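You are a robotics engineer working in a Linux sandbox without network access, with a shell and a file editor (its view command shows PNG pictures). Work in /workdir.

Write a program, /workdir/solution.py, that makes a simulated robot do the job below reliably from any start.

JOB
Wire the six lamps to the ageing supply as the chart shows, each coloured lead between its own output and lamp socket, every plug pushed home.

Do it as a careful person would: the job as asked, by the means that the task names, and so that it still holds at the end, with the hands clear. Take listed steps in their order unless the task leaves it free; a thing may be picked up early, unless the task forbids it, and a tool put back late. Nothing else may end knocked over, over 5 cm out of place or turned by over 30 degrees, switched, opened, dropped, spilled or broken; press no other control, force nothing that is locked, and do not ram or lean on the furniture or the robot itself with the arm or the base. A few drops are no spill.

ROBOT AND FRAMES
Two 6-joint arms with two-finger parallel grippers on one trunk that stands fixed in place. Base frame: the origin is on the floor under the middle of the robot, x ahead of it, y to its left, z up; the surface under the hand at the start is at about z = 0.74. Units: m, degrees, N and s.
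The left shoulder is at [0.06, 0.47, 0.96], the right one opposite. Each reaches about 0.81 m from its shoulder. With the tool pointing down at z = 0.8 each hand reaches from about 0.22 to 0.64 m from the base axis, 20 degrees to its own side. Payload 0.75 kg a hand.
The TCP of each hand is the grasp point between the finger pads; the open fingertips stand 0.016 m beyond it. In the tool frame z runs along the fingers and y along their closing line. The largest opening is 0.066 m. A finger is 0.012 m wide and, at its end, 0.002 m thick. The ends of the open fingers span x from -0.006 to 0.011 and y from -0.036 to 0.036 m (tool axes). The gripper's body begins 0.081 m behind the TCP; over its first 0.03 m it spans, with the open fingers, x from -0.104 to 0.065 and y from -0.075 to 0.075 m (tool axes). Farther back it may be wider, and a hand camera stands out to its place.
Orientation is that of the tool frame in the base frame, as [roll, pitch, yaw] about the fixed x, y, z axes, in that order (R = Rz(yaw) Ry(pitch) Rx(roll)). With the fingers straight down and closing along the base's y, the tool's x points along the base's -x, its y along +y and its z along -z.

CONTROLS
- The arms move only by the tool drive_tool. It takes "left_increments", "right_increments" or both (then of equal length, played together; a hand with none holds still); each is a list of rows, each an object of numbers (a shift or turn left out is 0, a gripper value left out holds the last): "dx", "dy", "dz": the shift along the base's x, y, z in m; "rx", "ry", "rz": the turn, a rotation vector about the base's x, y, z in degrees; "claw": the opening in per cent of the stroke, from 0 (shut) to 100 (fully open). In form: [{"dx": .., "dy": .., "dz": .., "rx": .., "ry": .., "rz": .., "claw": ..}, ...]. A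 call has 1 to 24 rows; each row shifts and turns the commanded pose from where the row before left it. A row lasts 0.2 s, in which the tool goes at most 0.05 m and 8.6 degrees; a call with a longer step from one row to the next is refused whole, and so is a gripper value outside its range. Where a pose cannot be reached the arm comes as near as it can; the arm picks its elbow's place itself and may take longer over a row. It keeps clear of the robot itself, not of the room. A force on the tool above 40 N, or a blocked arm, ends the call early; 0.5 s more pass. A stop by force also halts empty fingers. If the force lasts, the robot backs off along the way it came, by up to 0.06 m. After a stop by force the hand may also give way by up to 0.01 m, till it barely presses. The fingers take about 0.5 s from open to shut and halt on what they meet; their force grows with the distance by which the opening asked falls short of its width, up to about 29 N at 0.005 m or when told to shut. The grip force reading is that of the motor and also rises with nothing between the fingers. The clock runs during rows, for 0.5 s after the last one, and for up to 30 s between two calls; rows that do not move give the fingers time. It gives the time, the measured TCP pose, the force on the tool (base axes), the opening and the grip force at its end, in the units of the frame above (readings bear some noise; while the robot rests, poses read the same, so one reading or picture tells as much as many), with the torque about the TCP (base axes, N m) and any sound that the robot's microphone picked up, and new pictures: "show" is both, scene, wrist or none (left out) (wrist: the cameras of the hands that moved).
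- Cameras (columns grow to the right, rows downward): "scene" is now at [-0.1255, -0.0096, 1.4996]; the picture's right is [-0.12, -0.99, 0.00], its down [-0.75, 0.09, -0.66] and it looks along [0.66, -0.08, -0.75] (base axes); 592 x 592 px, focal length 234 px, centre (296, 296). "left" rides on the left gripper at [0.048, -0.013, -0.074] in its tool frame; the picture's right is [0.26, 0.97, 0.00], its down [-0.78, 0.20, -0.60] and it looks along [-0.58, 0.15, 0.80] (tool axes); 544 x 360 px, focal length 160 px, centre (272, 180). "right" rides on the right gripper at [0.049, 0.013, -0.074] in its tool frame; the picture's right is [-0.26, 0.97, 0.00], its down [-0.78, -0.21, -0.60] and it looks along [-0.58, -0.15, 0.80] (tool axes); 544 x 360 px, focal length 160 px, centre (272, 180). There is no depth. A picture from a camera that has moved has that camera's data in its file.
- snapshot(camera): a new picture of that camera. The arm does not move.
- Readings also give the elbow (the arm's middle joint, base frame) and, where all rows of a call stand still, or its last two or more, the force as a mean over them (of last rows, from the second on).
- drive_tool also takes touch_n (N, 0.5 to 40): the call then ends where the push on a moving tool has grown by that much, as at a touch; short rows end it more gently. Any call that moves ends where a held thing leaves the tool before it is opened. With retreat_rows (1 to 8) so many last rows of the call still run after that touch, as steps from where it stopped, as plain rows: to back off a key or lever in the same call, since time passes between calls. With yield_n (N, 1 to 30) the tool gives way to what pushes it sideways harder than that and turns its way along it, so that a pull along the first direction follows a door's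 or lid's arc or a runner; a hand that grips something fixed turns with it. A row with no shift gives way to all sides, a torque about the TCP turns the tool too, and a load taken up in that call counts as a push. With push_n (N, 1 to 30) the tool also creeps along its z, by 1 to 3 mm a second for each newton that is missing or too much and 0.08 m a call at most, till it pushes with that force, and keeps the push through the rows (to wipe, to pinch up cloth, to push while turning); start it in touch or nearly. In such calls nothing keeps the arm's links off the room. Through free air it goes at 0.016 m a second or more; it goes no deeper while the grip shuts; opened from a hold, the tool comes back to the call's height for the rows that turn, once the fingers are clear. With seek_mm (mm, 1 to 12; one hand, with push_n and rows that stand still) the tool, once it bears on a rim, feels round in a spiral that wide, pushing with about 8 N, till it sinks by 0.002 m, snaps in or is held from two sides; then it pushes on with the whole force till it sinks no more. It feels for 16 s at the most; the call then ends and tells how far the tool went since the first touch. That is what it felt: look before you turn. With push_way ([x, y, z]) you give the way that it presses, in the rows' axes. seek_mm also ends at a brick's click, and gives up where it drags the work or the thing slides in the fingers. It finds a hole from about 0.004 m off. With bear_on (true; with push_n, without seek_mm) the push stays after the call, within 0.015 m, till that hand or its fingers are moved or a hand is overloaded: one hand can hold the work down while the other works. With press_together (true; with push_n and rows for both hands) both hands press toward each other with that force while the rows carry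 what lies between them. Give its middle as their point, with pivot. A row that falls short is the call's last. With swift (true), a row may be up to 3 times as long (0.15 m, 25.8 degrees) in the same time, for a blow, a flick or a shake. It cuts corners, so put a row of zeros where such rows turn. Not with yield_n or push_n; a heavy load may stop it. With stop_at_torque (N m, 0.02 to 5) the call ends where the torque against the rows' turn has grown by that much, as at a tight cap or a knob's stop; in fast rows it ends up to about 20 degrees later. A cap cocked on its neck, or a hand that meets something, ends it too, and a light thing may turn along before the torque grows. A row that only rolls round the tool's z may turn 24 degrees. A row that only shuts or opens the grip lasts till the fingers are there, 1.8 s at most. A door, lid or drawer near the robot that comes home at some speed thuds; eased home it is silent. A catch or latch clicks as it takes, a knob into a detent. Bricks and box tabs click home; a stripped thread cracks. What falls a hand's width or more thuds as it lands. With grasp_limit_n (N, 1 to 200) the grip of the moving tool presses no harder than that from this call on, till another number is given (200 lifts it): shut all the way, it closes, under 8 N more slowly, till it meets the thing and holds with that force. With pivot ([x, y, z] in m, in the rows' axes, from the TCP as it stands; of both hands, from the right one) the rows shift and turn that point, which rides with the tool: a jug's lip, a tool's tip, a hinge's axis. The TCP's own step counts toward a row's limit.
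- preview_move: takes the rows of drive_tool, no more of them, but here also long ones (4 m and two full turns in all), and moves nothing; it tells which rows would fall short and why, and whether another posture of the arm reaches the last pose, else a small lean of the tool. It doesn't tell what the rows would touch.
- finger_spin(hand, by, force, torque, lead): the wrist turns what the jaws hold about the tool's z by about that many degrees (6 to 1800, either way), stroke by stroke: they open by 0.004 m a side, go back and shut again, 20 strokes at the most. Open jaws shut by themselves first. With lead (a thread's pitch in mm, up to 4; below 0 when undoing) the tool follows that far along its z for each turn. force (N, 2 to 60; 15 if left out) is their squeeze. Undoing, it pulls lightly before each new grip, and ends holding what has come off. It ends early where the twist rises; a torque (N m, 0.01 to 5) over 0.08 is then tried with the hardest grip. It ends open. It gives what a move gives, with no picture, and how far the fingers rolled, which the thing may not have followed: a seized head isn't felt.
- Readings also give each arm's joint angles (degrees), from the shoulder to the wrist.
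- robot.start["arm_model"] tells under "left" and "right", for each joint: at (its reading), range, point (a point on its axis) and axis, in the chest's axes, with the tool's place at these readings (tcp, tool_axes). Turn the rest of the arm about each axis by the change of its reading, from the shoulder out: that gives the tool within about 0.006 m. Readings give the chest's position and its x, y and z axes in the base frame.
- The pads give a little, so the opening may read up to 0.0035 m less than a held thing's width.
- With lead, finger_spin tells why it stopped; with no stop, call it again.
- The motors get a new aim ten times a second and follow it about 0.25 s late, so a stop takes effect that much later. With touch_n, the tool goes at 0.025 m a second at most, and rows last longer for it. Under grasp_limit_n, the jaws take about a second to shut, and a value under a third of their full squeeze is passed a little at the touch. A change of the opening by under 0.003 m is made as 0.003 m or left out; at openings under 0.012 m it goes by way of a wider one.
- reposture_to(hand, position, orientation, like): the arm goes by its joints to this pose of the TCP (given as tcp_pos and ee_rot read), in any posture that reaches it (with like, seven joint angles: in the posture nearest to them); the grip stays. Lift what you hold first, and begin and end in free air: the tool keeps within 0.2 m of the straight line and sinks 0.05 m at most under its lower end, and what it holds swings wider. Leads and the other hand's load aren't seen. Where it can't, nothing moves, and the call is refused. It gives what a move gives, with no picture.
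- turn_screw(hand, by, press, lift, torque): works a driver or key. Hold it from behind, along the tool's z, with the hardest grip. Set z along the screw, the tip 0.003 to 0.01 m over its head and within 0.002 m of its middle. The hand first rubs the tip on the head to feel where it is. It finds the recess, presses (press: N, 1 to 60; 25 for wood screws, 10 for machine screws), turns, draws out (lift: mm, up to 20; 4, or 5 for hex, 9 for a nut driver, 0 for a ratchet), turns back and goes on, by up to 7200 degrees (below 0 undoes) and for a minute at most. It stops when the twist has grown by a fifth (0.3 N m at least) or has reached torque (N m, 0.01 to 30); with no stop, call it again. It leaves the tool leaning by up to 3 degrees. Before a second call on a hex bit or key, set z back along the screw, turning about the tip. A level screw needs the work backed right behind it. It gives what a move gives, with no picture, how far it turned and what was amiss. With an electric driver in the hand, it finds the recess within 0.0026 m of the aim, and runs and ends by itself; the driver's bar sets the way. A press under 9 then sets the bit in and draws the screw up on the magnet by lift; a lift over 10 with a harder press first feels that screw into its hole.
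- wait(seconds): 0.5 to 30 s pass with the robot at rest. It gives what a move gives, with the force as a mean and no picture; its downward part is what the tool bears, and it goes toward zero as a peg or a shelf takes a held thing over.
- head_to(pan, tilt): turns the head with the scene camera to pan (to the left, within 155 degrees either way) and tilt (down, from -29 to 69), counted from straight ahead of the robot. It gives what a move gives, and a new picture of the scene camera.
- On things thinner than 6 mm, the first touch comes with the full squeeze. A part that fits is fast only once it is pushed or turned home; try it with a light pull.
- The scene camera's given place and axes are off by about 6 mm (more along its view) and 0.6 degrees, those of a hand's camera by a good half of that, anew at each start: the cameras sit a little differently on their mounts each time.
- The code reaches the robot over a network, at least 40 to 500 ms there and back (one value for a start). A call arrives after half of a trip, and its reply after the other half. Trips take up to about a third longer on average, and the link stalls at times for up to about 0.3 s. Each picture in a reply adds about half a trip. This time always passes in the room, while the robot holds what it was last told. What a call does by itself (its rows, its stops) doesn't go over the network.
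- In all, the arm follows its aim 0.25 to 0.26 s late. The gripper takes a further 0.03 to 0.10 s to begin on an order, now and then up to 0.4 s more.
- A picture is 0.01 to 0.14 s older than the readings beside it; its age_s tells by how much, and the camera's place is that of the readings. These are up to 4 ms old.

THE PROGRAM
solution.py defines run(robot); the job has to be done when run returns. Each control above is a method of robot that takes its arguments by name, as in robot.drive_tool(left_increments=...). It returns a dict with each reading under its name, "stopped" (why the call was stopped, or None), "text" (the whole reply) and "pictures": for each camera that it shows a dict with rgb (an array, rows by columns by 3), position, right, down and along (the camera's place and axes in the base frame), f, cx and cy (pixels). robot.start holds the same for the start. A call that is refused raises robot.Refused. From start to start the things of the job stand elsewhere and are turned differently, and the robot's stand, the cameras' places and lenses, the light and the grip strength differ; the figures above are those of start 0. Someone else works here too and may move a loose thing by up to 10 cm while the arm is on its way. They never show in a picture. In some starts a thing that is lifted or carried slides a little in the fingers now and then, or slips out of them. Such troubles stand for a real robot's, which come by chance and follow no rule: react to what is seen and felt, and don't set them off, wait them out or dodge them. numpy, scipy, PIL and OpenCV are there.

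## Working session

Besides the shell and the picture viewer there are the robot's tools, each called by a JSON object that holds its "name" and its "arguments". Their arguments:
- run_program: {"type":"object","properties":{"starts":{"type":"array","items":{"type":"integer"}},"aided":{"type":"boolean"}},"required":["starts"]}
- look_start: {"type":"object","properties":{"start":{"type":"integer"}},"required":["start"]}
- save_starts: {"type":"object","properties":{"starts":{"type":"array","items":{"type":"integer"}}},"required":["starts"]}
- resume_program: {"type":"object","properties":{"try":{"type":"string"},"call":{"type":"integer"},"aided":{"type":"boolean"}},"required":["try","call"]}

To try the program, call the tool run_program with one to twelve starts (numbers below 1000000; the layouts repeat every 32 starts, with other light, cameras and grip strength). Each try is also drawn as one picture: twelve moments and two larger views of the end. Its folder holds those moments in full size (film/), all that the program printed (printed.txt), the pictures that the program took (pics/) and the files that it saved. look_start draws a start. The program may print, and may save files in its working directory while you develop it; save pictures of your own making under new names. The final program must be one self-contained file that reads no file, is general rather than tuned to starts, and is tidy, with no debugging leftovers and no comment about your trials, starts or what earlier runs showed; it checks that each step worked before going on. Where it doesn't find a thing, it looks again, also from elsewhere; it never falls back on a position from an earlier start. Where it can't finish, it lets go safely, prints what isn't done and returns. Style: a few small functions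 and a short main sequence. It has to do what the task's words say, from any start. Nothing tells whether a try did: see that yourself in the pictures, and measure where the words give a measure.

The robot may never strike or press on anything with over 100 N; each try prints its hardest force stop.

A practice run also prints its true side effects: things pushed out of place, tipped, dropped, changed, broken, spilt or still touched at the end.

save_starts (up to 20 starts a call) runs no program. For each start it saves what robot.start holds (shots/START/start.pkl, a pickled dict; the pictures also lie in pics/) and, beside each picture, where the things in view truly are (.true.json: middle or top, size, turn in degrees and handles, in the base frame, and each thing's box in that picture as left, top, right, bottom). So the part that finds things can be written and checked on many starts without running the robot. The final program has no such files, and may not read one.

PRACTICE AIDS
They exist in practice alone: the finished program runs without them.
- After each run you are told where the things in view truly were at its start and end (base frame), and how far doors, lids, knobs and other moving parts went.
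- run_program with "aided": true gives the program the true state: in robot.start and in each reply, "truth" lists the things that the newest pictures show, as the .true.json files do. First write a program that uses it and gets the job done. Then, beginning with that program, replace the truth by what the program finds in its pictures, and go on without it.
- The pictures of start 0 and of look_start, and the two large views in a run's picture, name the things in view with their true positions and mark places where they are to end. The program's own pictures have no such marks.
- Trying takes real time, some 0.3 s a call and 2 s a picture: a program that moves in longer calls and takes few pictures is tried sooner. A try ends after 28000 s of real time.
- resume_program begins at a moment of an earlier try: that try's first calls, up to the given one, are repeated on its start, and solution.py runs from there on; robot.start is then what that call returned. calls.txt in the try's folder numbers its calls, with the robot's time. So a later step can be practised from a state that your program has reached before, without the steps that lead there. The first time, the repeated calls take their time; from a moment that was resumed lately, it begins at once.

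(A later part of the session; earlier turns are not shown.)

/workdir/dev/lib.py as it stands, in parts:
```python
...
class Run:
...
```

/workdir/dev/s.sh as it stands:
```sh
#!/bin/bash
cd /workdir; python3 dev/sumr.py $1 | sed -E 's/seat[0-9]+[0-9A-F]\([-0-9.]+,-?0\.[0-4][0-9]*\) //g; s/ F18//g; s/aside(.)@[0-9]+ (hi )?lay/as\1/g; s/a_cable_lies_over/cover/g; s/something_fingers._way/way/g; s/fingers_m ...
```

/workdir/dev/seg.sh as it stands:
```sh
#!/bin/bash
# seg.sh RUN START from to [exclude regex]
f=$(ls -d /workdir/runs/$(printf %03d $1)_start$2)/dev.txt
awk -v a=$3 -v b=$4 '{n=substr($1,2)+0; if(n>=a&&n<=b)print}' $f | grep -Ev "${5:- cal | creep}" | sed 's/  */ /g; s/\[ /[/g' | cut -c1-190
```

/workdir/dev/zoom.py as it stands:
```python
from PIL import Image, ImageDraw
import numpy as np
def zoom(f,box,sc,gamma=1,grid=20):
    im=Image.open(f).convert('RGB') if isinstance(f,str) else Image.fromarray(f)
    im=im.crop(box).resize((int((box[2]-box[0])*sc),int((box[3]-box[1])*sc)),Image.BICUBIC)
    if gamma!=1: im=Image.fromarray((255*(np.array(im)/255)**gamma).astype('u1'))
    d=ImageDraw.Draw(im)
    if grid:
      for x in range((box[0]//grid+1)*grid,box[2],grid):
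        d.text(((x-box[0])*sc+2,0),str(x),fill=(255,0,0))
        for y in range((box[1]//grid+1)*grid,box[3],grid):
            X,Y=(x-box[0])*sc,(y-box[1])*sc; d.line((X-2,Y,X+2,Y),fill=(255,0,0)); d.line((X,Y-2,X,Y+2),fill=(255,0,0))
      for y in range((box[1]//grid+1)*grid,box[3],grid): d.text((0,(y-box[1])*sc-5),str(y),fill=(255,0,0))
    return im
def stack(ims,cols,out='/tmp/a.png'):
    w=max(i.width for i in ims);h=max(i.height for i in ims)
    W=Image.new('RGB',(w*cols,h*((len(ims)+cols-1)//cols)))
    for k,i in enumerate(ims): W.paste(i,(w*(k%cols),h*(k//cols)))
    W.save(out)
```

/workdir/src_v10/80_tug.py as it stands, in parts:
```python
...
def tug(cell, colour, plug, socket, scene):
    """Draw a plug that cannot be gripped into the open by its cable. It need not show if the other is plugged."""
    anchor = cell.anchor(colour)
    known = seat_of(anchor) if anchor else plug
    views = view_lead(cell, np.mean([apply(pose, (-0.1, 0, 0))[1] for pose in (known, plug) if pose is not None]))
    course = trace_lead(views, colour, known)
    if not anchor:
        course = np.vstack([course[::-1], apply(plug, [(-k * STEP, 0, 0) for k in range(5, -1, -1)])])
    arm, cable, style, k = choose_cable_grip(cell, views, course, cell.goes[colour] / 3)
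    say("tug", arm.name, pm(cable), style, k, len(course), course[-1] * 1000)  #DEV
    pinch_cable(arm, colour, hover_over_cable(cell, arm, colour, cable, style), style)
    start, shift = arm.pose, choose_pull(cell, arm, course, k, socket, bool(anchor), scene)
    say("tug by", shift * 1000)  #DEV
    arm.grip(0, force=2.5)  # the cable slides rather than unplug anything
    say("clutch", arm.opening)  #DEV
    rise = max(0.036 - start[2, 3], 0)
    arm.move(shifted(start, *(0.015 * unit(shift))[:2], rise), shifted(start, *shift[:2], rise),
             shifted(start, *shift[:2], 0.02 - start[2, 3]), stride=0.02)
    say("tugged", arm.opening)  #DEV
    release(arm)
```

```bash
cd /workdir && sh dev/seg.sh 30 217 428 447 " cal " ; sh dev/seg.sh 29 190 680 699 " cal "; sh dev/seg.sh 29 187 220 226 " cal "; sh dev/seg.sh 29 163 362 376 " cal "; cd dev; python3 - <<'E'
from lib import *
for n,a,b in (('30.217',440,447),('29.190',692,699),('29.187',221,225),('29.163',374,376)):
    R=Run(n)
    for i in range(a,b):
        nm,kw,r=R.log[i]
        for h in('left','right'):
            if h+'_increments' in kw: print(n,i,h,len(kw[h+'_increments']),{k:round(v,4) for k,v in kw[h+'_increments'][0].items() if k in('dx','dy','dz','claw')},r[h+'_tcp_pos'],r[h+'_contact_force'],r[h+'_grip_width'],(r['stopped'] or '')[:20])
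E
```

```text
[428] tug left [-155.6 235.5 2.5 0. 0. 10. ] (0, 27, 0) 77 101 [-69.99 304.25 2.5 ]
[431] cable -1 0.7824154265751142
[433] cable 0 0.7687801718711853
[435] creep [1.04 -1.07 16.75]
[436] creep [1. -0.99 11.08]
[437] creep [1.16 -0.38 6.31]
[438] creep [0.67 -0.05 -0.34]
[441] creep [0.68 -0.25 0.87]
[442] creep [0.89 -0.47 0.87]
[442] sunk [-0.89 0.47 -0.87] [-3.7 0.9 7.8]
[443] closed [-0.89 0.47 -0.87] 0.0022 [-4.1 4.7 9.3]
[443] tug by [-44.39 -140. 0. ]
[444] clutch 0.0035
[445] tugged 0.0035
[446] TROUBLE stopped in row 1 (left hand): the force on the tool passed its limit at 40 N (the readings are from after the stop); the commanded pose is now the measured one
[680] tug left [-124.1 321.6 2.5 0. 0. -10. ] (0, 27, 12) 77 109 [-3.5 387.26 6.5 ]
[683] cable 3 0.8561300420618372
[685] cable 0 0.8415473103523254
[687] creep [1.6 -0.17 13.62]
[688] creep [1.86 0.02 10.13]
[689] creep [1.27 -0.05 5.61]
[690] creep [1.34 -0.71 -0.12]
[693] creep [-0.15 -1.15 2.66]
[694] creep [0.34 -0.67 0.21]
[694] sunk [-0.34 0.67 -0.21] [-2.2 1.4 5.3]
[695] closed [-0.34 0.67 -0.21] 0.0017 [-0.6 0.3 4.5]
[695] tug by [-15.92 -160. 0. ]
[696] clutch 0.003
[697] tugged 0.0029
[698] TROUBLE stopped in row 1 (left hand): the force on the tool passed its limit at 40 N (the readings are from after the stop); the commanded pose is now the measured one
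[220] held [1.6 -0.2 -0.8 0.4 -2.9 0.8] 0.82 at [-57.8 -439.5 57.6 7.5 -7.6 -58.2]
[220] lay down [-0.16 -0.54 -60. ] False
[223] creep [-1.31 -1.33 9.57]
[224] TROUBLE stopped in row 1 (right hand): the force on the tool passed its limit at 41 N (the readings are from after the stop); the commanded pose is now the measured one
[364] sight 0.89[-149.1 -120.1 5.5 3.2 3.2 -103.6]
[364] cover 0.0
[366] sight 0.88[-148.8 -119.8 6.5 -0.9 -0.6 -103.9]
[366] cover 0.0
[366] high False
[367] creep [1.81 0.92 18.9 ]
[368] creep [0.95 0.29 14.27]
[369] creep [0.71 0.66 9.55]
[370] creep [-0.38 0.47 4.54]
[371] creep [-0.69 1.35 -1.47]
[371] sunk [0.69 -1.35 1.47] [-3.8 6.2 4.9]
[372] closed [0.69 -1.35 1.47] 0.0119 [-3.6 7.3 6. ]
[374] held [1.3 -0.9 1.2 0.1 -0.6 -1.6] 0.73 at [-148.6 -101.8 48.9 -0.2 0.9 -104.9]
[375] TROUBLE stopped in row 8 (left hand): the force on the tool passed its limit at 40 N (the readings are from after the stop); the commanded pose is now the measured one
30.217 440 left 2 {'claw': 16.6667} [0.3821, 0.2828, 0.7599] [-1.1, 0.3, 2.4] 0.0107 
30.217 441 left 1 {'dx': -0.0002, 'dy': -0.0001, 'dz': -0.0005} [0.3825, 0.2825, 0.7597] [-3.2, 0.4, 5.8] 0.0107 
30.217 442 left 1 {'dx': -0.0004, 'dy': 0.0001, 'dz': -0.0009} [0.3827, 0.2823, 0.7597] [-3.7, 0.9, 7.8] 0.0109 
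30.217 443 left 2 {'claw': 0.0} [0.3827, 0.2843, 0.7596] [-4.1, 4.7, 9.3] 0.0022 
30.217 444 left 2 {'claw': 0.0} [0.3826, 0.2843, 0.7597] [-4.2, 3.9, 8.0] 0.0035 
30.217 445 left 10 {'dx': 0.0031, 'dy': -0.0105, 'dz': 0.0171} [0.3421, 0.1487, 0.761] [-8.4, 14.4, 17.6] 0.0035 
30.217 446 left 2 {'claw': 36.3636} [0.342, 0.1511, 0.7614] [1.4, -2.3, -2.7] 0.0203 stopped in row 1 (le
29.190 692 left 2 {'claw': 16.6667} [0.352, 0.3294, 0.7613] [-0.3, -0.9, 1.4] 0.0108 
29.190 693 left 1 {'dx': 0.0003, 'dy': 0.0005, 'dz': -0.0015} [0.3523, 0.3291, 0.761] [-3.1, 0.3, 3.9] 0.0108 
29.190 694 left 1 {'dx': 0.0, 'dy': 0.0008, 'dz': -0.0026} [0.3528, 0.3297, 0.7585] [-2.2, 1.4, 5.3] 0.0108 
29.190 695 left 2 {'claw': 0.0} [0.3528, 0.3298, 0.758] [-0.6, 0.3, 4.5] 0.0017 
29.190 696 left 2 {'claw': 0.0} [0.353, 0.33, 0.758] [-3.6, 2.6, 4.5] 0.003 
29.190 697 left 11 {'dx': 0.0054, 'dy': -0.012, 'dz': 0.0166} [0.3411, 0.1719, 0.7566] [-8.0, 9.8, 12.2] 0.0029 
29.190 698 left 2 {'claw': 36.3636} [0.3435, 0.1765, 0.7586] [-1.4, 0.3, 5.2] 0.0226 stopped in row 1 (le
29.187 221 right 5 {'dx': -0.0172, 'dy': -0.0221, 'dz': -0.0003} [0.336, -0.4754, 0.8215] [6.3, 3.0, -4.3] 0.0118 
29.187 222 right 3 {'dx': -0.0032, 'dy': -0.001, 'dz': -0.019} [0.3308, -0.4786, 0.7789] [1.2, 0.8, 4.2] 0.0118 
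29.187 223 right 1 {'dx': 0.0012, 'dy': 0.0007, 'dz': -0.0071} [0.332, -0.4789, 0.7746] [-2.6, 2.4, 18.2] 0.0118 
29.187 224 right 1 {'dx': 0.0004, 'dy': 0.001, 'dz': -0.0098} [0.3333, -0.4791, 0.7731] [-3.6, -0.1, 8.0] 0.0118 stopped in row 1 (ri
29.163 375 left 21 {'dx': 0.0017, 'dy': 0.0113, 'dz': -0.0027} [0.3568, -0.0395, 0.824] [-6.9, 12.0, 1.5] 0.0119 stopped in row 8 (le
```

```bash
cd /workdir && sed -i 's/shifted(start, \*shift\[:2\], 0.02 - start\[2, 3\])/shifted(start, *shift[:2], 0.028 - start[2, 3])/' src/80_tug.py && grep -n "0.028" src/80_tug.py && ./build.sh; cat src/27_chart.py
```

```text
141:             shifted(start, *shift[:2], 0.028 - start[2, 3]), stride=0.02)


# ---------------------------------------------------------------- the chart

CHART_PLANE = frame((0.15, 0, 0.08)) @ turned("y", 25)
CHART_ROWS = 90 + 37 * np.arange(6)  # middles of the rows, in mm below the top of the template


def flat_chart(view):
    """The chart seen square on at a millimetre a pixel, found by its heading and its colour bars."""
    template = np.zeros((300, 440), np.float32)
    template[10:46, 18:422] = 1
    for row in CHART_ROWS:
        template[row - 10:row + 10, 108:332] = 1
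    options = []
    for scale in np.arange(0.88, 1.13, 0.02):
        y, z = np.meshgrid(np.arange(320, -320, -1) * scale * MM, np.arange(380, -90, -1) * scale * MM)
        flat = sample(view.rgb, view.project(apply(CHART_PLANE, np.stack([0 * y, y, z], -1))), how=cv2.INTER_CUBIC)
        match = cv2.matchTemplate(np.ptp(flat, axis=-1), template, cv2.TM_CCOEFF_NORMED)
        _, score, _, (left, top) = cv2.minMaxLoc(match)
        options.append((score, flat[top:top + 300, left:left + 440]))
    score, flat = max(options, key=lambda option: option[0])
    say("chart match", score)  #DEV
    if score < 0.5:
        raise Trouble("the chart was not found")
    return flat


def glyph_likeness(patch, glyph):
    """How well a patch of the chart shows this letter or digit."""
    drawn = cv2.putText(np.zeros((110, 110), np.uint8), glyph, (15, 95), cv2.FONT_HERSHEY_SIMPLEX, 3.6, 255, 11)
    left, top, width, height = cv2.boundingRect(drawn)
    scores = []
    for wide, high in itertools.product((0.29, 0.32, 0.35), (24, 26, 28)):
        size = round(width * wide), high
        template = cv2.resize(drawn[top:top + height, left:left + width], size, interpolation=cv2.INTER_AREA)
        template = np.pad(template, (((34 - high) // 2,) * 2, ((36 - size[0]) // 2,) * 2))
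        template = cv2.GaussianBlur(template, (0, 0), 1.8)
        scores.append(cv2.matchTemplate(-patch.mean(-1), template.astype(np.float32), cv2.TM_CCOEFF_NORMED).max())
    return max(scores)


def bar_likeness(patch, colour):
    """How well a patch of the chart shows a bar of this colour."""
    red, green, blue = np.median(patch[18:30, np.r_[115:165, 275:325]], (0, 1)) / np.median(patch[:, 30:50], (0, 1))
    chroma = red - (green + blue) / 2 + 0.866j * (green - blue)
    if HUES[colour] is None:
        return 1 - 2 * abs(chroma)
    return np.exp(-(np.angle(chroma * np.exp(-1j * np.radians(HUES[colour]))) / 0.5) ** 2) * min(4 * abs(chroma), 1)


def read_chart(view):
    """For each colour its output and its lamp."""
    flat = flat_chart(view)
    rows = [flat[row - 24:row + 24] for row in CHART_ROWS]
    columns = []
    for likeness, span, names in ((bar_likeness, np.s_[:], list(HUES)), (glyph_likeness, np.s_[46:98], "123456"),
                                  (glyph_likeness, np.s_[341:393], "ABCDEF")):
        scores = np.array([[likeness(row[:, span], name) for name in names] for row in rows])
        chosen = linear_sum_assignment(scores, maximize=True)
        note("chart", scores)  #DEV
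        if scores[chosen].min() < 0.5:
            raise Trouble("the chart could not be read")
        columns.append([names[k] for k in chosen[1]])
    return {colour: output + lamp for colour, output, lamp in zip(*columns)}
```

{"name": "run_program", "arguments": {"starts": [224,227,229,230,232,233,238,239,241,243,244,247], "aided": true}}

```text
start 224: the program ran to its end; ended at 4242 s after 3362 calls; force stops 0; side effects: wj yellow lead a on the floor; wj yellow lead b on the floor; picture: runs/031_start224/film.png
truly, at the start (base frame, m): red lead middle [0.268, -0.199, 0.743]; red plug middle [0.288, -0.057, 0.746], turned -13.0 degrees; red plug middle [0.33, -0.083, 0.746], turned -44.0 degrees; yellow lead middle [0.34, 0.19, 0.743]; yellow plug middle [0.385, 0.321, 0.746], turned -155.0 degrees; yellow plug middle [0.429, 0.297, 0.746], turned 76.0 degrees; green lead middle [0.342, -0.32, 0.743]; green plug middle [0.292, -0.447, 0.746], turned -101.0 degrees; green plug middle [0.34, -0.46, 0.746], turned 36.0 degrees; blue lead middle [0.438, 0.298, 0.743]; blue plug middle [0.381, 0.424, 0.746], turned -21.0 degrees; blue plug middle [0.429, 0.437, 0.746], turned -138.0 degrees; white lead middle [0.483, -0.359, 0.743]; white plug middle [0.417, -0.481, 0.746], turned -128.0 degrees; white plug middle [0.464, -0.496, 0.746], turned -86.0 degrees; orange lead middle [0.41, 0.059, 0.743]
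truly, at the end (base frame, m): red lead middle [0.404, 0.17, 0.759]; red plug middle [0.531, 0.27, 0.78], turned -46.0 degrees; green lead middle [0.477, -0.138, 0.764]; green plug middle [0.531, -0.276, 0.78], turned -94.0 degrees; blue lead middle [0.444, 0.06, 0.766]; blue plug middle [0.53, -0.074, 0.78], turned -91.0 degrees; blue plug middle [0.531, 0.176, 0.78], turned 44.0 degrees; white lead middle [0.457, -0.281, 0.764]; white plug middle [0.531, -0.125, 0.78], turned -11.0 degrees; white plug middle [0.53, -0.464, 0.781], turned -79.0 degrees; orange lead middle [0.48, -0.251, 0.755]; orange plug middle [0.531, -0.175, 0.78], turned -149.0 degrees; orange plug middle [0.531, -0.37, 0.78], turned -118.0 degrees; sample lamp middle [0.595, -0.464, 0.848], turned -170.0 degrees; sample lamp middle [0.595, 0.364, 0.848], turned 90.0 degrees; sample lamp middle [0.595, -0.37, 0.848], turned 140.0 degrees
Retrying: no yellow plug lies there
Retrying: stopped in row 8 (left hand): the held thing left the tool; the commanded pose is now the measured one
Retrying: the fingers missed the yellow cable
Retrying: the fingers missed the yellow cable
Retrying: the fingers missed the yellow cable
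Retrying: the fingers missed the yellow cable
Retrying: the fingers missed the yellow cable
Retrying: the fingers missed the yellow cable
Retrying: the fingers missed the yellow cable
Retrying: the fingers missed the yellow cable
Retrying: the fingers missed the yellow cable
Retrying: the fingers missed the yellow cable
Retrying: the fingers missed the yellow cable
Retrying: the fingers missed the yellow cable
A plug was heard to come out; checking them all.
Retrying: no loose yellow plug was found
Retrying: no loose yellow plug was found
Retrying: no loose yellow plug was found
Retrying: no loose yellow plug was found
Retrying: no loose yellow plug was found
Retrying: no loose yellow plug was found
Retrying: no loose yellow plug was found
Retrying: no loose yellow plug was found
Retrying: no loose yellow plug was found
Retrying: no loose yellow plug was found
Retrying: no loose yellow plug was found
Retrying: no loose yellow plug was found
Retrying: no loose yellow plug was found
Retrying: no loose yellow plug was found
Retrying: no loose yellow plug was found
Retrying: no loose yellow plug was found
Retrying: no loose yellow plug was found
Retrying: no loose yellow plug was found
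Retrying: no loose yellow plug was found
Retrying: no loose yellow plug was found
Retrying: no loose yellow plug was found
Retrying: no loose yellow plug was found
Retrying: no loose yellow plug was found
Not done: socket 2, it has no plug.
Not done: socket A, it has no plug.

start 227: the program ran to its end; ended at 922 s after 610 calls; force stops 0; side effects: none; picture: runs/031_start227/film.png
truly, at the start (base frame, m): red lead middle [0.383, 0.044, 0.743]; red plug middle [0.284, 0.141, 0.747], turned -92.0 degrees; red plug middle [0.325, 0.17, 0.747], turned 123.0 degrees; yellow lead middle [0.399, 0.206, 0.743]; yellow plug middle [0.386, 0.324, 0.746], turned -116.0 degrees; yellow plug middle [0.434, 0.339, 0.746], turned -93.0 degrees; green lead middle [0.343, -0.202, 0.743]; green plug middle [0.283, -0.327, 0.747], turned -105.0 degrees; green plug middle [0.332, -0.34, 0.746], turned -66.0 degrees; blue lead middle [0.26, 0.2, 0.743]; blue plug middle [0.272, 0.301, 0.746], turned -162.0 degrees; blue plug middle [0.321, 0.29, 0.746], turned -174.0 degrees; white lead middle [0.267, -0.267, 0.743]; white plug middle [0.264, -0.406, 0.746], turned -118.0 degrees; white plug middle [0.313, -0.398, 0.746], turned 58.0 degrees; orange lead middle [0.38, -0.002, 0.744]
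truly, at the end (base frame, m): red lead middle [0.377, 0.193, 0.76]; red plug middle [0.481, 0.125, 0.78], turned -103.0 degrees; red plug middle [0.48, 0.32, 0.78], turned -156.0 degrees; yellow lead middle [0.399, 0.243, 0.77]; yellow plug middle [0.481, 0.075, 0.78], turned -129.0 degrees; yellow plug middle [0.48, 0.414, 0.78], turned 95.0 degrees; green lead middle [0.443, -0.074, 0.755]; green plug middle [0.481, 0.025, 0.78], turned -85.0 degrees; green plug middle [0.481, -0.226, 0.78], turned -86.0 degrees; blue lead middle [0.402, 0.13, 0.769]; blue plug middle [0.481, -0.025, 0.78], turned -92.0 degrees; blue plug middle [0.481, 0.226, 0.78], turned -105.0 degrees; white lead middle [0.422, -0.232, 0.764]; white plug middle [0.481, -0.075, 0.78], turned 3.0 degrees; white plug middle [0.481, -0.414, 0.78], turned 90.0 degrees; orange lead middle [0.402, -0.176, 0.76]
All six leads are wired as the chart shows: {'orange': '6E', 'blue': '4C', 'yellow': '2A', 'red': '1B', 'green': '3D', 'white': '5F'}

start 229: the program ran to its end; ended at 734 s after 638 calls; force stops 1, the hardest at 43 N; side effects: none; picture: runs/031_start229/film.png
truly, at the start (base frame, m): red lead middle [0.406, -0.092, 0.745]; red plug middle [0.379, 0.044, 0.746], turned -153.0 degrees; red plug middle [0.429, 0.045, 0.746], turned 178.0 degrees; yellow lead middle [0.408, 0.337, 0.743]; yellow plug middle [0.427, 0.474, 0.746], turned -152.0 degrees; yellow plug middle [0.475, 0.459, 0.746], turned 79.0 degrees; green lead middle [0.422, -0.281, 0.744]; green plug middle [0.397, -0.412, 0.746], turned 45.0 degrees; green plug middle [0.447, -0.416, 0.746], turned 37.0 degrees; blue lead middle [0.408, 0.261, 0.744]; blue plug middle [0.385, 0.397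, 0.746], turned -123.0 degrees; blue plug middle [0.426, 0.398, 0.747], turned -86.0 degrees; white lead middle [0.397, -0.176, 0.743]; white plug middle [0.454, -0.304, 0.746], turned -80.0 degrees; white plug middle [0.494, -0.272, 0.746], turned -88.0 degrees; orange lead middle [0.467, 0.072, 0.743]
truly, at the end (base frame, m): red lead middle [0.483, 0.251, 0.754]; red plug middle [0.531, 0.175, 0.78], turned -20.0 degrees; red plug middle [0.531, 0.37, 0.78], turned 86.0 degrees; yellow lead middle [0.451, 0.285, 0.765]; yellow plug middle [0.531, 0.464, 0.78], turned -149.0 degrees; green lead middle [0.438, -0.045, 0.762]; green plug middle [0.531, -0.176, 0.78], turned -14.0 degrees; blue lead middle [0.467, 0.118, 0.764]; blue plug middle [0.531, 0.276, 0.78], turned 134.0 degrees; white lead middle [0.432, -0.194, 0.77]; white plug middle [0.531, -0.364, 0.78], turned -73.0 degrees; white plug middle [0.531, -0.025, 0.78], turned -84.0 degrees; orange lead middle [0.417, -0.167, 0.763]; orange plug middle [0.531, -0.075, 0.78], turned -90.0 degrees; orange plug middle [0.531, -0.27, 0.78], turned 9.0 degrees; sample lamp middle [0.595, 0.464, 0.848], turned 90.0 degrees
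Retrying: stopped in row 2 (left hand): the force on the tool passed its limit at 43 N (the readings are from after the stop); the commanded pose is now the measured one
All six leads are wired as the chart shows: {'red': '1B', 'orange': '6E', 'green': '3D', 'white': '5F', 'blue': '4C', 'yellow': '2A'}

start 230: the program ran to its end; ended at 670 s after 577 calls; force stops 0; side effects: none; picture: runs/031_start230/film.png
truly, at the start (base frame, m): red lead middle [0.279, -0.068, 0.743]; red plug middle [0.238, 0.064, 0.746], turned -107.0 degrees; red plug middle [0.287, 0.07, 0.746], turned -56.0 degrees; yellow lead middle [0.451, 0.307, 0.743]; yellow plug middle [0.386, 0.417, 0.747], turned 126.0 degrees; yellow plug middle [0.426, 0.447, 0.746], turned 161.0 degrees; green lead middle [0.316, -0.323, 0.743]; green plug middle [0.36, -0.454, 0.746], turned -93.0 degrees; green plug middle [0.404, -0.43, 0.746], turned 120.0 degrees; blue lead middle [0.348, 0.377, 0.743]; blue plug middle [0.352, 0.475, 0.746], turned -23.0 degrees; blue plug middle [0.393, 0.504, 0.746], turned 52.0 degrees; white lead middle [0.439, -0.219, 0.743]; white plug middle [0.367, -0.335, 0.746], turned 52.0 degrees; white plug middle [0.412, -0.357, 0.746], turned -120.0 degrees; orange lead middle [0.392, 0.06, 0.743]
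truly, at the end (base frame, m): red lead middle [0.355, 0.272, 0.756]; red plug middle [0.481, 0.37, 0.78], turned 91.0 degrees; yellow lead middle [0.393, 0.294, 0.772]; yellow plug middle [0.481, 0.464, 0.78], turned 90.0 degrees; green lead middle [0.385, -0.05, 0.762]; green plug middle [0.481, -0.176, 0.78], turned 1.0 degrees; blue lead middle [0.391, 0.156, 0.764]; white lead middle [0.391, -0.194, 0.772]; white plug middle [0.481, -0.025, 0.78], turned 32.0 degrees; white plug middle [0.481, -0.364, 0.78], turned 84.0 degrees; orange lead middle [0.367, -0.165, 0.765]; orange plug middle [0.481, -0.075, 0.78], turned -90.0 degrees; orange plug middle [0.481, -0.27, 0.78], turned -59.0 degrees; sample lamp middle [0.545, 0.464, 0.848], turned 90.0 degrees; sample lamp middle [0.545, 0.37, 0.848], turned 140.0 degrees; sample lamp middle [0.545, -0.364, 0.848], turned -170.0 degrees
All six leads are wired as the chart shows: {'red': '1B', 'orange': '6E', 'green': '3D', 'white': '5F', 'blue': '4C', 'yellow': '2A'}

start 232: the program ran to its end; ended at 781 s after 579 calls; force stops 0; side effects: none; picture: runs/031_start232/film.png
truly, at the start (base frame, m): red lead middle [0.346, 0.003, 0.743]; red plug middle [0.246, 0.099, 0.746], turned -84.0 degrees; red plug middle [0.286, 0.128, 0.746], turned 131.0 degrees; yellow lead middle [0.357, 0.211, 0.743]; yellow plug middle [0.404, 0.335, 0.746], turned -122.0 degrees; yellow plug middle [0.443, 0.324, 0.746], turned -78.0 degrees; green lead middle [0.405, -0.38, 0.743]; green plug middle [0.332, -0.498, 0.746], turned -131.0 degrees; green plug middle [0.379, -0.516, 0.746], turned -90.0 degrees; blue lead middle [0.297, 0.313, 0.743]; blue plug middle [0.306, 0.451, 0.746],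 turned -81.0 degrees; blue plug middle [0.354, 0.438, 0.746], turned 40.0 degrees; white lead middle [0.443, -0.185, 0.743]; white plug middle [0.383, -0.302, 0.746], turned 81.0 degrees; white plug middle [0.428, -0.325, 0.746], turned 59.0 degrees; orange lead middle [0.365, 0.077, 0.744]
truly, at the end (base frame, m): red lead middle [0.445, 0.235, 0.756]; red plug middle [0.48, 0.32, 0.779], turned 76.0 degrees; yellow lead middle [0.418, 0.239, 0.762]; yellow plug middle [0.48, 0.414, 0.78], turned 81.0 degrees; green lead middle [0.404, -0.07, 0.764]; green plug middle [0.481, -0.226, 0.78], turned -32.0 degrees; blue lead middle [0.406, 0.066, 0.766]; blue plug middle [0.481, -0.025, 0.78], turned -85.0 degrees; white lead middle [0.398, -0.24, 0.763]; white plug middle [0.481, -0.075, 0.78], turned 66.0 degrees; white plug middle [0.481, -0.414, 0.78], turned 90.0 degrees; orange lead middle [0.43, -0.197, 0.756]; orange plug middle [0.481, -0.125, 0.78], turned -111.0 degrees; orange plug middle [0.481, -0.32, 0.78], turned -146.0 degrees; sample lamp middle [0.545, 0.414, 0.848], turned 90.0 degrees; sample lamp middle [0.545, -0.414, 0.848], turned -170.0 degrees
All six leads are wired as the chart shows: {'white': '5F', 'orange': '6E', 'yellow': '2A', 'red': '1B', 'green': '3D', 'blue': '4C'}

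start 233: the program ran to its end; ended at 1014 s after 730 calls; force stops 0; side effects: none; picture: runs/031_start233/film.png
truly, at the start (base frame, m): red lead middle [0.312, -0.12, 0.743]; red plug middle [0.287, 0.017, 0.746], turned -114.0 degrees; red plug middle [0.337, 0.017, 0.746], turned -63.0 degrees; yellow lead middle [0.463, 0.157, 0.743]; yellow plug middle [0.429, 0.275, 0.746], turned 175.0 degrees; yellow plug middle [0.472, 0.299, 0.746], turned -4.0 degrees; green lead middle [0.327, -0.33, 0.743]; green plug middle [0.261, -0.452, 0.746], turned -128.0 degrees; green plug middle [0.309, -0.468, 0.746], turned -86.0 degrees; blue lead middle [0.343, 0.333, 0.743]; blue plug middle [0.247, 0.432, 0.746], turned 4.0 degrees; blue plug middle [0.288, 0.46, 0.746], turned -122.0 degrees; white lead middle [0.428, -0.149, 0.743]; white plug middle [0.422, -0.272, 0.746], turned -70.0 degrees; white plug middle [0.471, -0.284, 0.746], turned 150.0 degrees; orange lead middle [0.413, 0.071, 0.743]
truly, at the end (base frame, m): red lead middle [0.355, 0.221, 0.759]; red plug middle [0.481, 0.32, 0.78], turned 30.0 degrees; red plug middle [0.481, 0.125, 0.78], turned -50.0 degrees; yellow lead middle [0.401, 0.241, 0.766]; yellow plug middle [0.481, 0.075, 0.78], turned 151.0 degrees; yellow plug middle [0.481, 0.414, 0.78], turned 90.0 degrees; green lead middle [0.4, -0.132, 0.759]; green plug middle [0.481, 0.025, 0.78], turned -83.0 degrees; green plug middle [0.481, -0.226, 0.78], turned 34.0 degrees; blue lead middle [0.378, 0.122, 0.762]; blue plug middle [0.481, 0.226, 0.78], turned 139.0 degrees; white lead middle [0.403, -0.239, 0.772]; white plug middle [0.481, -0.075, 0.78], turned 135.0 degrees; white plug middle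 [0.481, -0.414, 0.78], turned 91.0 degrees; orange lead middle [0.367, -0.186, 0.764]; orange plug middle [0.481, -0.32, 0.78], turned 90.0 degrees
All six leads are wired as the chart shows: {'white': '5F', 'orange': '6E', 'yellow': '2A', 'red': '1B', 'green': '3D', 'blue': '4C'}

start 238: the program ran to its end; ended at 5899 s after 3460 calls; force stops 0; side effects: none; picture: runs/031_start238/film.png
truly, at the start (base frame, m): red lead middle [0.25, -0.167, 0.743]; red plug middle [0.215, -0.033, 0.746], turned -110.0 degrees; red plug middle [0.265, -0.029, 0.746], turned -59.0 degrees; yellow lead middle [0.375, 0.279, 0.743]; yellow plug middle [0.391, 0.417, 0.746], turned 102.0 degrees; yellow plug middle [0.439, 0.402, 0.746], turned 169.0 degrees; green lead middle [0.33, -0.361, 0.743]; green plug middle [0.344, -0.499, 0.746], turned -94.0 degrees; green plug middle [0.392, -0.485, 0.746], turned -52.0 degrees; blue lead middle [0.349, 0.17, 0.744]; blue plug middle [0.385, 0.304, 0.746], turned -119.0 degrees; blue plug middle [0.43, 0.282, 0.746], turned 162.0 degrees; white lead middle [0.441, -0.209, 0.743]; white plug middle [0.372, -0.325, 0.746], turned -133.0 degrees; white plug middle [0.417, -0.347, 0.746], turned -117.0 degrees; orange lead middle [0.454, 0.126, 0.743]
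truly, at the end (base frame, m): red lead middle [0.266, 0.322, 0.729]; red plug middle [0.481, 0.32, 0.78], turned -91.0 degrees; yellow lead middle [0.388, 0.239, 0.756]; yellow plug middle [0.481, 0.414, 0.78], turned 91.0 degrees; yellow plug middle [0.481, 0.075, 0.78], turned 37.0 degrees; green lead middle [0.381, -0.1, 0.77]; green plug middle [0.481, 0.025, 0.78], turned -91.0 degrees; green plug middle [0.481, -0.226, 0.78], turned -107.0 degrees; blue lead middle [0.439, 0.064, 0.759]; blue plug middle [0.481, -0.025, 0.78], turned -81.0 degrees; blue plug middle [0.481, 0.226, 0.78], turned -30.0 degrees; white lead middle [0.408, -0.241, 0.762]; white plug middle [0.481, -0.075, 0.78], turned 60.0 degrees; white plug middle [0.481, -0.414, 0.78], turned 84.0 degrees; orange lead middle [0.401, -0.19, 0.758]; orange plug middle [0.481, -0.125, 0.78], turned 167.0 degrees
Retrying: no blue plug lies there
Retrying: a cable lies over the yellow plug
Retrying: a cable lies over the yellow plug
Retrying: no red plug lies there
Retrying: no red plug lies there
Retrying: no red plug lies there
Retrying: a cable lies over the red plug
Retrying: no red plug lies there
A plug was heard to come out; checking them all.
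Retrying: the fingers missed the red cable
Not done: socket 1, it has no plug.

start 239: the program ran to its end; ended at 1138 s after 707 calls; force stops 0; side effects: none; picture: runs/031_start239/film.png
truly, at the start (base frame, m): red lead middle [0.306, -0.034, 0.744]; red plug middle [0.266, 0.098, 0.746], turned -64.0 degrees; red plug middle [0.341, 0.107, 0.75], turned -148.0 degrees; yellow lead middle [0.374, 0.182, 0.743]; yellow plug middle [0.362, 0.323, 0.746], turned 131.0 degrees; yellow plug middle [0.409, 0.306, 0.746], turned -82.0 degrees; green lead middle [0.357, -0.213, 0.744]; green plug middle [0.271, -0.32, 0.746], turned 149.0 degrees; green plug middle [0.313, -0.345, 0.747], turned -119.0 degrees; blue lead middle [0.326, 0.366, 0.743]; blue plug middle [0.341, 0.502, 0.746], turned -64.0 degrees; blue plug middle [0.39, 0.491, 0.746], turned -139.0 degrees; white lead middle [0.387, -0.273, 0.743]; white plug middle [0.398, -0.411, 0.746], turned 172.0 degrees; white plug middle [0.447, -0.398, 0.746], turned 158.0 degrees; orange lead middle [0.329, 0.077, 0.743]
truly, at the end (base frame, m): red lead middle [0.356, 0.215, 0.755]; red plug middle [0.481, 0.32, 0.78], turned 89.0 degrees; yellow lead middle [0.386, 0.239, 0.76]; yellow plug middle [0.481, 0.414, 0.78], turned 95.0 degrees; green lead middle [0.427, -0.065, 0.76]; green plug middle [0.481, -0.226, 0.78], turned -95.0 degrees; blue lead middle [0.386, 0.099, 0.76]; blue plug middle [0.481, -0.025, 0.78], turned -88.0 degrees; blue plug middle [0.481, 0.226, 0.78], turned -1.0 degrees; white lead middle [0.413, -0.233, 0.762]; white plug middle [0.481, -0.075, 0.78], turned 93.0 degrees; white plug middle [0.481, -0.414, 0.78], turned 90.0 degrees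; orange lead middle [0.44, -0.17, 0.76]; orange plug middle [0.481, -0.125, 0.78], turned 27.0 degrees; orange plug middle [0.481, -0.32, 0.78], turned 90.0 degrees; sample lamp middle [0.545, 0.414, 0.848], turned 90.0 degrees
Retrying: something is in the fingers' way
Retrying: a cable lies over the yellow plug
Retrying: a cable lies over the yellow plug
Retrying: a cable lies over the yellow plug
Retrying: a cable lies over the yellow plug
All six leads are wired as the chart shows: {'orange': '6E', 'yellow': '2A', 'red': '1B', 'green': '3D', 'white': '5F', 'blue': '4C'}

start 241: the program ran to its end; ended at 1367 s after 920 calls; force stops 0; side effects: none; picture: runs/031_start241/film.png
truly, at the start (base frame, m): red lead middle [0.324, -0.081, 0.744]; red plug middle [0.28, 0.051, 0.746], turned -154.0 degrees; red plug middle [0.33, 0.055, 0.747], turned -78.0 degrees; yellow lead middle [0.432, 0.278, 0.743]; yellow plug middle [0.406, 0.414, 0.746], turned -123.0 degrees; yellow plug middle [0.456, 0.414, 0.746], turned -98.0 degrees; green lead middle [0.344, -0.342, 0.743]; green plug middle [0.356, -0.48, 0.746], turned -103.0 degrees; green plug middle [0.404, -0.467, 0.746], turned -163.0 degrees; blue lead middle [0.336, 0.184, 0.744]; blue plug middle [0.3, 0.317, 0.746], turned 1.0 degrees; blue plug middle [0.35, 0.322, 0.746], turned 33.0 degrees; white lead middle [0.369, -0.227, 0.743]; white plug middle [0.391, -0.376, 0.746], turned -178.0 degrees; white plug middle [0.436, -0.334, 0.746], turned -138.0 degrees; orange lead middle [0.344, 0.037, 0.743]
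truly, at the end (base frame, m): red lead middle [0.405, 0.213, 0.758]; red plug middle [0.53, 0.32, 0.78], turned -19.0 degrees; red plug middle [0.531, 0.125, 0.78], turned -133.0 degrees; yellow lead middle [0.438, 0.247, 0.767]; yellow plug middle [0.531, 0.075, 0.78], turned 6.0 degrees; yellow plug middle [0.531, 0.414, 0.78], turned -37.0 degrees; green lead middle [0.412, -0.107, 0.765]; green plug middle [0.53, 0.024, 0.78], turned -89.0 degrees; green plug middle [0.531, -0.226, 0.78], turned -91.0 degrees; blue lead middle [0.49, 0.051, 0.759]; blue plug middle [0.53, -0.025, 0.779], turned -18.0 degrees; blue plug middle [0.531, 0.226, 0.78], turned -81.0 degrees; white lead middle [0.437, -0.235, 0.763]; white plug middle [0.53, -0.414, 0.78], turned 82.0 degrees; white plug middle [0.53, -0.075, 0.781], turned 18.0 degrees; orange lead middle [0.483, -0.165, 0.756]
Retrying: the orange plug has slipped out
Retrying: there is no room to grip the cable
Retrying: the white plug is hidden or has moved
Retrying: there is no room to grip the cable
Retrying: there is no room to grip the cable
Retrying: there is no room to grip the cable
Retrying: there is no room to grip the cable
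Retrying: there is no room to grip the cable
Retrying: the white cable is not there
Retrying: there is no room to grip the cable
Retrying: no white plug lies there
A plug was heard to come out; checking them all.
All six leads are wired as the chart shows: {'orange': '6E', 'blue': '4C', 'yellow': '2A', 'red': '1B', 'green': '3D', 'white': '5F'}

start 243: the program ran to its end; ended at 711 s after 613 calls; force stops 0; side effects: none; picture: runs/031_start243/film.png
truly, at the start (base frame, m): red lead middle [0.309, 0.055, 0.743]; red plug middle [0.282, 0.193, 0.746], turned 118.0 degrees; red plug middle [0.323, 0.19, 0.746], turned -78.0 degrees; yellow lead middle [0.415, 0.176, 0.743]; yellow plug middle [0.324, 0.28, 0.746], turned -98.0 degrees; yellow plug middle [0.367, 0.306, 0.746], turned 114.0 degrees; green lead middle [0.232, -0.383, 0.743]; green plug middle [0.249, -0.521, 0.746], turned -91.0 degrees; green plug middle [0.297, -0.506, 0.746], turned -54.0 degrees; blue lead middle [0.402, 0.286, 0.744]; blue plug middle [0.306, 0.373, 0.746], turned -153.0 degrees; blue plug middle [0.337, 0.417, 0.746], turned -161.0 degrees; white lead middle [0.315, -0.208, 0.743]; white plug middle [0.341, -0.345, 0.746], turned -89.0 degrees; white plug middle [0.388, -0.327, 0.746], turned -47.0 degrees; orange lead middle [0.382, 0.085, 0.743]
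truly, at the end (base frame, m): red lead middle [0.436, 0.126, 0.762]; red plug middle [0.481, 0.075, 0.78], turned 115.0 degrees; red plug middle [0.481, 0.27, 0.78], turned -85.0 degrees; yellow lead middle [0.41, 0.181, 0.762]; yellow plug middle [0.481, 0.025, 0.78], turned 159.0 degrees; yellow plug middle [0.481, 0.364, 0.78], turned 90.0 degrees; green lead middle [0.441, -0.115, 0.758]; green plug middle [0.481, -0.025, 0.78], turned 135.0 degrees; green plug middle [0.481, -0.276, 0.78], turned 176.0 degrees; blue lead middle [0.447, 0.046, 0.761]; blue plug middle [0.481, -0.075, 0.78], turned -89.0 degrees; blue plug middle [0.481, 0.176, 0.78], turned -71.0 degrees; white lead middle [0.395, -0.293, 0.77]; white plug middle [0.481, -0.125, 0.78], turned 31.0 degrees; white plug middle [0.481, -0.464, 0.78], turned -87.0 degrees; orange lead middle [0.359, -0.26, 0.765]
Retrying: something is in the fingers' way
All six leads are wired as the chart shows: {'white': '5F', 'orange': '6E', 'red': '1B', 'green': '3D', 'blue': '4C', 'yellow': '2A'}

start 244: the program ran to its end; ended at 885 s after 774 calls; force stops 0; side effects: none; picture: runs/031_start244/film.png
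truly, at the start (base frame, m): red lead middle [0.318, -0.081, 0.743]; red plug middle [0.33, 0.054, 0.746], turned -102.0 degrees; red plug middle [0.379, 0.046, 0.746], turned -72.0 degrees; yellow lead middle [0.466, 0.249, 0.743]; yellow plug middle [0.426, 0.367, 0.746], turned -83.0 degrees; yellow plug middle [0.469, 0.392, 0.746], turned 20.0 degrees; green lead middle [0.336, -0.319, 0.744]; green plug middle [0.247, -0.431, 0.746], turned 90.0 degrees; green plug middle [0.296, -0.447, 0.746], turned -81.0 degrees; blue lead middle [0.398, 0.32, 0.743]; blue plug middle [0.327, 0.429, 0.746], turned -55.0 degrees; blue plug middle [0.367, 0.458, 0.746], turned 34.0 degrees; white lead middle [0.407, -0.316, 0.744]; white plug middle [0.372, -0.445, 0.746], turned -113.0 degrees; white plug middle [0.418, -0.459, 0.746], turned 76.0 degrees; orange lead middle [0.398, 0.083, 0.743]
truly, at the end (base frame, m): red lead middle [0.37, 0.221, 0.76]; red plug middle [0.481, 0.125, 0.78], turned 14.0 degrees; red plug middle [0.48, 0.32, 0.781], turned 103.0 degrees; yellow lead middle [0.411, 0.244, 0.78]; yellow plug middle [0.481, 0.075, 0.78], turned 90.0 degrees; yellow plug middle [0.48, 0.414, 0.78], turned 92.0 degrees; green lead middle [0.408, -0.118, 0.765]; green plug middle [0.481, -0.226, 0.78], turned -35.0 degrees; green plug middle [0.481, 0.025, 0.78], turned -90.0 degrees; blue lead middle [0.388, 0.098, 0.763]; blue plug middle [0.481, -0.025, 0.78], turned -88.0 degrees; blue plug middle [0.481, 0.226, 0.78], turned -11.0 degrees; white lead middle [0.391, -0.233, 0.757]; white plug middle [0.481, -0.414, 0.78], turned 97.0 degrees; white plug middle [0.481, -0.075, 0.781], turned 4.0 degrees; orange lead middle [0.428, -0.213, 0.76]
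All six leads are wired as the chart shows: {'orange': '6E', 'red': '1B', 'green': '3D', 'white': '5F', 'blue': '4C', 'yellow': '2A'}

start 247: the program ran to its end; ended at 911 s after 667 calls; force stops 0; side effects: none; picture: runs/031_start247/film.png
truly, at the start (base frame, m): red lead middle [0.422, -0.091, 0.745]; red plug middle [0.367, 0.037, 0.746], turned -82.0 degrees; red plug middle [0.425, 0.048, 0.746], turned -107.0 degrees; yellow lead middle [0.439, 0.202, 0.755]; yellow plug middle [0.391, 0.317, 0.747], turned -150.0 degrees; yellow plug middle [0.457, 0.345, 0.746], turned 174.0 degrees; green lead middle [0.258, -0.219, 0.743]; green plug middle [0.227, -0.354, 0.746], turned -112.0 degrees; green plug middle [0.277, -0.356, 0.746], turned -71.0 degrees; blue lead middle [0.311, 0.414, 0.743]; blue plug middle [0.325, 0.552, 0.746], turned -64.0 degrees; blue plug middle [0.373, 0.538, 0.746], turned -149.0 degrees; white lead middle [0.412, -0.173, 0.743]; white plug middle [0.407, -0.312, 0.746], turned -56.0 degrees; white plug middle [0.456, -0.303, 0.746], turned -137.0 degrees; orange lead middle [0.454, 0.128, 0.751]
truly, at the end (base frame, m): red lead middle [0.429, 0.254, 0.755]; red plug middle [0.481, 0.175, 0.78], turned 153.0 degrees; red plug middle [0.481, 0.37, 0.78], turned 95.0 degrees; yellow lead middle [0.41, 0.297, 0.759]; yellow plug middle [0.481, 0.125, 0.78], turned -154.0 degrees; yellow plug middle [0.481, 0.464, 0.78], turned 94.0 degrees; green lead middle [0.447, -0.037, 0.762]; green plug middle [0.481, -0.176, 0.78], turned -114.0 degrees; green plug middle [0.479, 0.074, 0.78], turned -88.0 degrees; blue lead middle [0.394, 0.122, 0.775]; blue plug middle [0.481, 0.025, 0.78],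 turned -81.0 degrees; blue plug middle [0.481, 0.276, 0.78], turned 12.0 degrees; white lead middle [0.382, -0.194, 0.765]; white plug middle [0.481, -0.364, 0.78], turned 91.0 degrees; white plug middle [0.481, -0.025, 0.78], turned 159.0 degrees; orange lead middle [0.36, -0.145, 0.758]
All six leads are wired as the chart shows: {'orange': '6E', 'yellow': '2A', 'red': '1B', 'green': '3D', 'white': '5F', 'blue': '4C'}
```

```bash
cd /workdir; sh dev/s.sh 31 1700 | grep -A1 -E "^start(224|238|241|247)" | grep -E "^start(224|238|241|247)"
```

```text
start224 3363 calls: | yA asy39 ; | rB lay100 ; | oE | o6 | bC | b4 | y2 T307:no_lies ; tug317 T334:stopped_row_8_(left_ha STOP334 ; tug344 ; tug376 ; out2@406 ; tug413 | r1 | gD | g3 | wF asw572 ; | w5 | y2 tug667 ; tug696 ; tug728 ; tug760 ; tug792 ; out2@825 ; tug832 ; tug864 ; tug896 ; tug928 ; tug961 ; tug993 ; out2@1026 ; tug1033 ; tug1065 ; tug1094 ; tug1120 ; tug1153 ; tug1185 ; out2@1218 ; tug1225 ; tug1257 ; tug1289 ; tug1322 ; tug1354 ; tug1380 ; out2@1413 ; tug1420 ; tug1446 ; tug1472 ; tug1501 ; tug1534 ; tug1566 ; out2@1602 ; tug1609 ; tug1644 ; tug1670 ; tug1702 ; tug1728 ; tug1761 T1785:missed ; out2@1795 ; tug1802 T1826:missed ; tug1835 T1859:missed ; tug1868 T1892:missed ; tug1901 T1925:missed ; tug1934 ; tug1960 T1984:missed ; out2@1995 ; tug2002 ; tug2035 T2059:missed ; tug2068 T2092:missed ; tug2101 ; tug2127 ; tug2163 T2187:missed ; out2@2197 ; tug2204 ; tug2230 ; tug2263 T2287:missed ; tug2296 ; tug2332 T2356:missed ; tug2365 ; out2@2398 ; tug2405 ; tug2431 ; tug2467 ; tug2502 T2526:missed ; tug2535 ; tug2561 ; out2@2594 ; tug2601 ; tug2627 ; tug2660 POP2678 thud, thud2680 outA@2707 | yA T2732:no_loose_found ; T2759:no_loose_found ; T2786:no_loose_found ; outA@2796 ; T2821:no_loose_found ; T2848:no_loose_found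 ; T2875:no_loose_found ; T2902:no_loose_found ; T2929:no_loose_found ; T2956:no_loose_found ; outA@2966 ; T2991:no_loose_found ; T3018:no_loose_found ; T3045:no_loose_found ; T3072:no_loose_found ; T3099:no_loose_found ; T3126:no_loose_found ; outA@3136 ; T3161:no_loose_found ; T3188:no_loose_found ; T3215:no_loose_found ; T3242:no_loose_found ; T3269:no_loose_found ; T3296:no_loose_found ; outA@3306 ; T3331:no_loose_found ; T3358:no_loose_fou
start238 3461 calls: | rB lay39 ; | wF asw99 ; | w5 | oE hi lay201 ; | o6 hi | bC | b4 T330:no_lies ; tug339 ; hi | yA asidey@400 T409:cover ; T422:cover ; tug431 ; | y2 | r1 tug537 ; tug567 ; tug597 ; tug627 ; out1@661 ; tug668 | gD | g3 | r1 tug780 ; tug806 ; tug837 ; tug867 ; T899:no_lies ; out1@910 ; T916:no_lies ; tug926 ; tug959 ; tug992 ; tug1025 ; tug1058 ; out1@1092 ; tug1099 ; tug1132 ; tug1165 ; T1197:no_lies ; tug1207 ; tug1240 ; out1@1274 ; tug1281 ; tug1314 ; tug1347 ; tug1380 ; tug1412 ; tug1438 ; out1@1476 ; tug1483 ; tug1509 ; tug1545 ; tug1578 ; T1606:cover ; tug1615 ; out1@1649 ; tug1656 ; tug1689 ; tug1721 ; tug1754 ; tug1783 ; tug1817 ; out1@1851 ; tug1858 ; tug1887 ; tug1923 ; tug1956 ; tug1992 ; tug2025 ; out1@2059 ; tug2066 ; tug2098 ; tug2132 ; tug2165 ; tug2198 ; tug2231 ; out1@2268 ; tug2275 ; tug2311 ; tug2344 ; tug2376 ; tug2405 ; tug2438 ; out1@2471 ; tug2478 ; tug2511 ; tug2547 ; tug2583 ; tug2619 ; tug2652 ; out1@2689 ; tug2696 ; tug2732 ; tug2768 ; tug2804 ; tug2840 ; tug2876 ; out1@2912 ; tug2919 ; tug2953 ; tug2989 ; tug3025 ; tug3061 ; tug3094 ; out1@3128 ; tug3135 ; tug3170 ; T3195:no_lies ; tug3204 ; tug3237 ; tug3270 POP3287 outB@3316 | rB outB@3326 ; tug3333 ; | r1 tug3397 T3422:missed ; tug3432
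start241 921 calls: | oE | rB | o6 hi w13 T116:has_slipped_out ; tug125 T129:no_room_to_grip_cable ; | bC twin@180 hi | b4 hi | yA asy268 ; | y2 | r1 hi | gD | g3 | wF T484:hidden_or_has_moved ; miss521 lay523 ; | w5 tug578 T581:no_room_to_grip_cable ; tug590 T593:no_room_to_grip_cable ; tug602 T605:no_room_to_grip_cable ; out5@615 ; tug622 T625:no_room_to_grip_cable ; tug634 T637:no_room_to_grip_cable ; tug646 T651:cable_not ; tug660 T663:no_room_to_grip_cable ; T670:no_lies ; tug679 POP705 outD@717 | gD hi | w5 out5@783 ; tug790 ; reseat@860 STOP875
start247 668 calls: | gD | oE lay80 ; | o6 hi | yA | y2 | rB | r1 | g3 STOP370 | wF asw390 ; | w5 tug440 ; miss493 STOP493 | bC | b4 reseat@598
```

```bash
cd /workdir/dev && cat scm.py | head -40; python3 scm.py 3 31.224:28,60,300,310,338,370,408,660,1000,1600,2400,2650
```

```text
"""scm.py cols RUN.start:call,call... : rectified scene pictures at or after these calls, with tug marks"""
from lib import *
import re
cols=int(sys.argv[1]); ims=[]; res=0.0017 if cols<3 else 0.0022
for a in sys.argv[2:]:
    name,_,calls=a.partition(':'); R=Run(name)
    sc=sorted((c,ix) for ix,c in R.call.items() if ix[0]=='scene')
    v0=R.view([ix for k,ix,d in R.notes if k=='station'][-1]); locate_station(v0); lines=open(R.dir+'/dev.txt').read().split('\n')
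    tr=[(R.call[ix],d) for k,ix,d in R.notes if k=='trace']
    for c in map(int,calls.split(',')):
        call,ix=[(a,b) for a,b in sc if a<=c][-1]; nxt=next((a for a,b in sc if a>call),1e9)
        v=R.view(ix,v0.pose)
        y,x=np.meshgrid(np.arange(.6,-.6,-res),np.arange(.07,-.31,-res))
        im=sample(v.rgb,v.project(np.stack([x,y,0*x],-1)),how=cv2.INTER_CUBIC).clip(0,255).astype('u1')
        P=lambda p:(int((.6-p[1])/res),int((.07-p[0])/res))
        for l in lines:
            m=re.match(r'\[(\d+)\] (tug by|tug \w+|pick \w+ \(.*?\) \w+|lay down) \[(.*?)\]',l)
            if m and call<=int(m[1])<nxt:
                p=np.array(m[3].split(),float)/(1 if 'lay' in m[2] else 1000)
                if m[2]=='tug by': cv2.arrowedLine(im,P(at),P(at+p),(255,0,255),1,cv2.LINE_AA,tipLength=.1)
                else: at=p[:3]; cv2.circle(im,P(at),9 if 'pick' in m[2] else 4,(0,0,0) if 'lay' in m[2] else (255,0,255),1,cv2.LINE_AA)
        for t,d in tr:
            if call<=t<nxt:
                for p in d['path'][::3]: cv2.circle(im,P(p),0,(0,0,0),-1)
        cv2.putText(im,f'{name}@{call}',(5,im.shape[0]-6),0,.5,(255,255,0)); ims.append(Image.fromarray(im))
stack(ims,cols)
```

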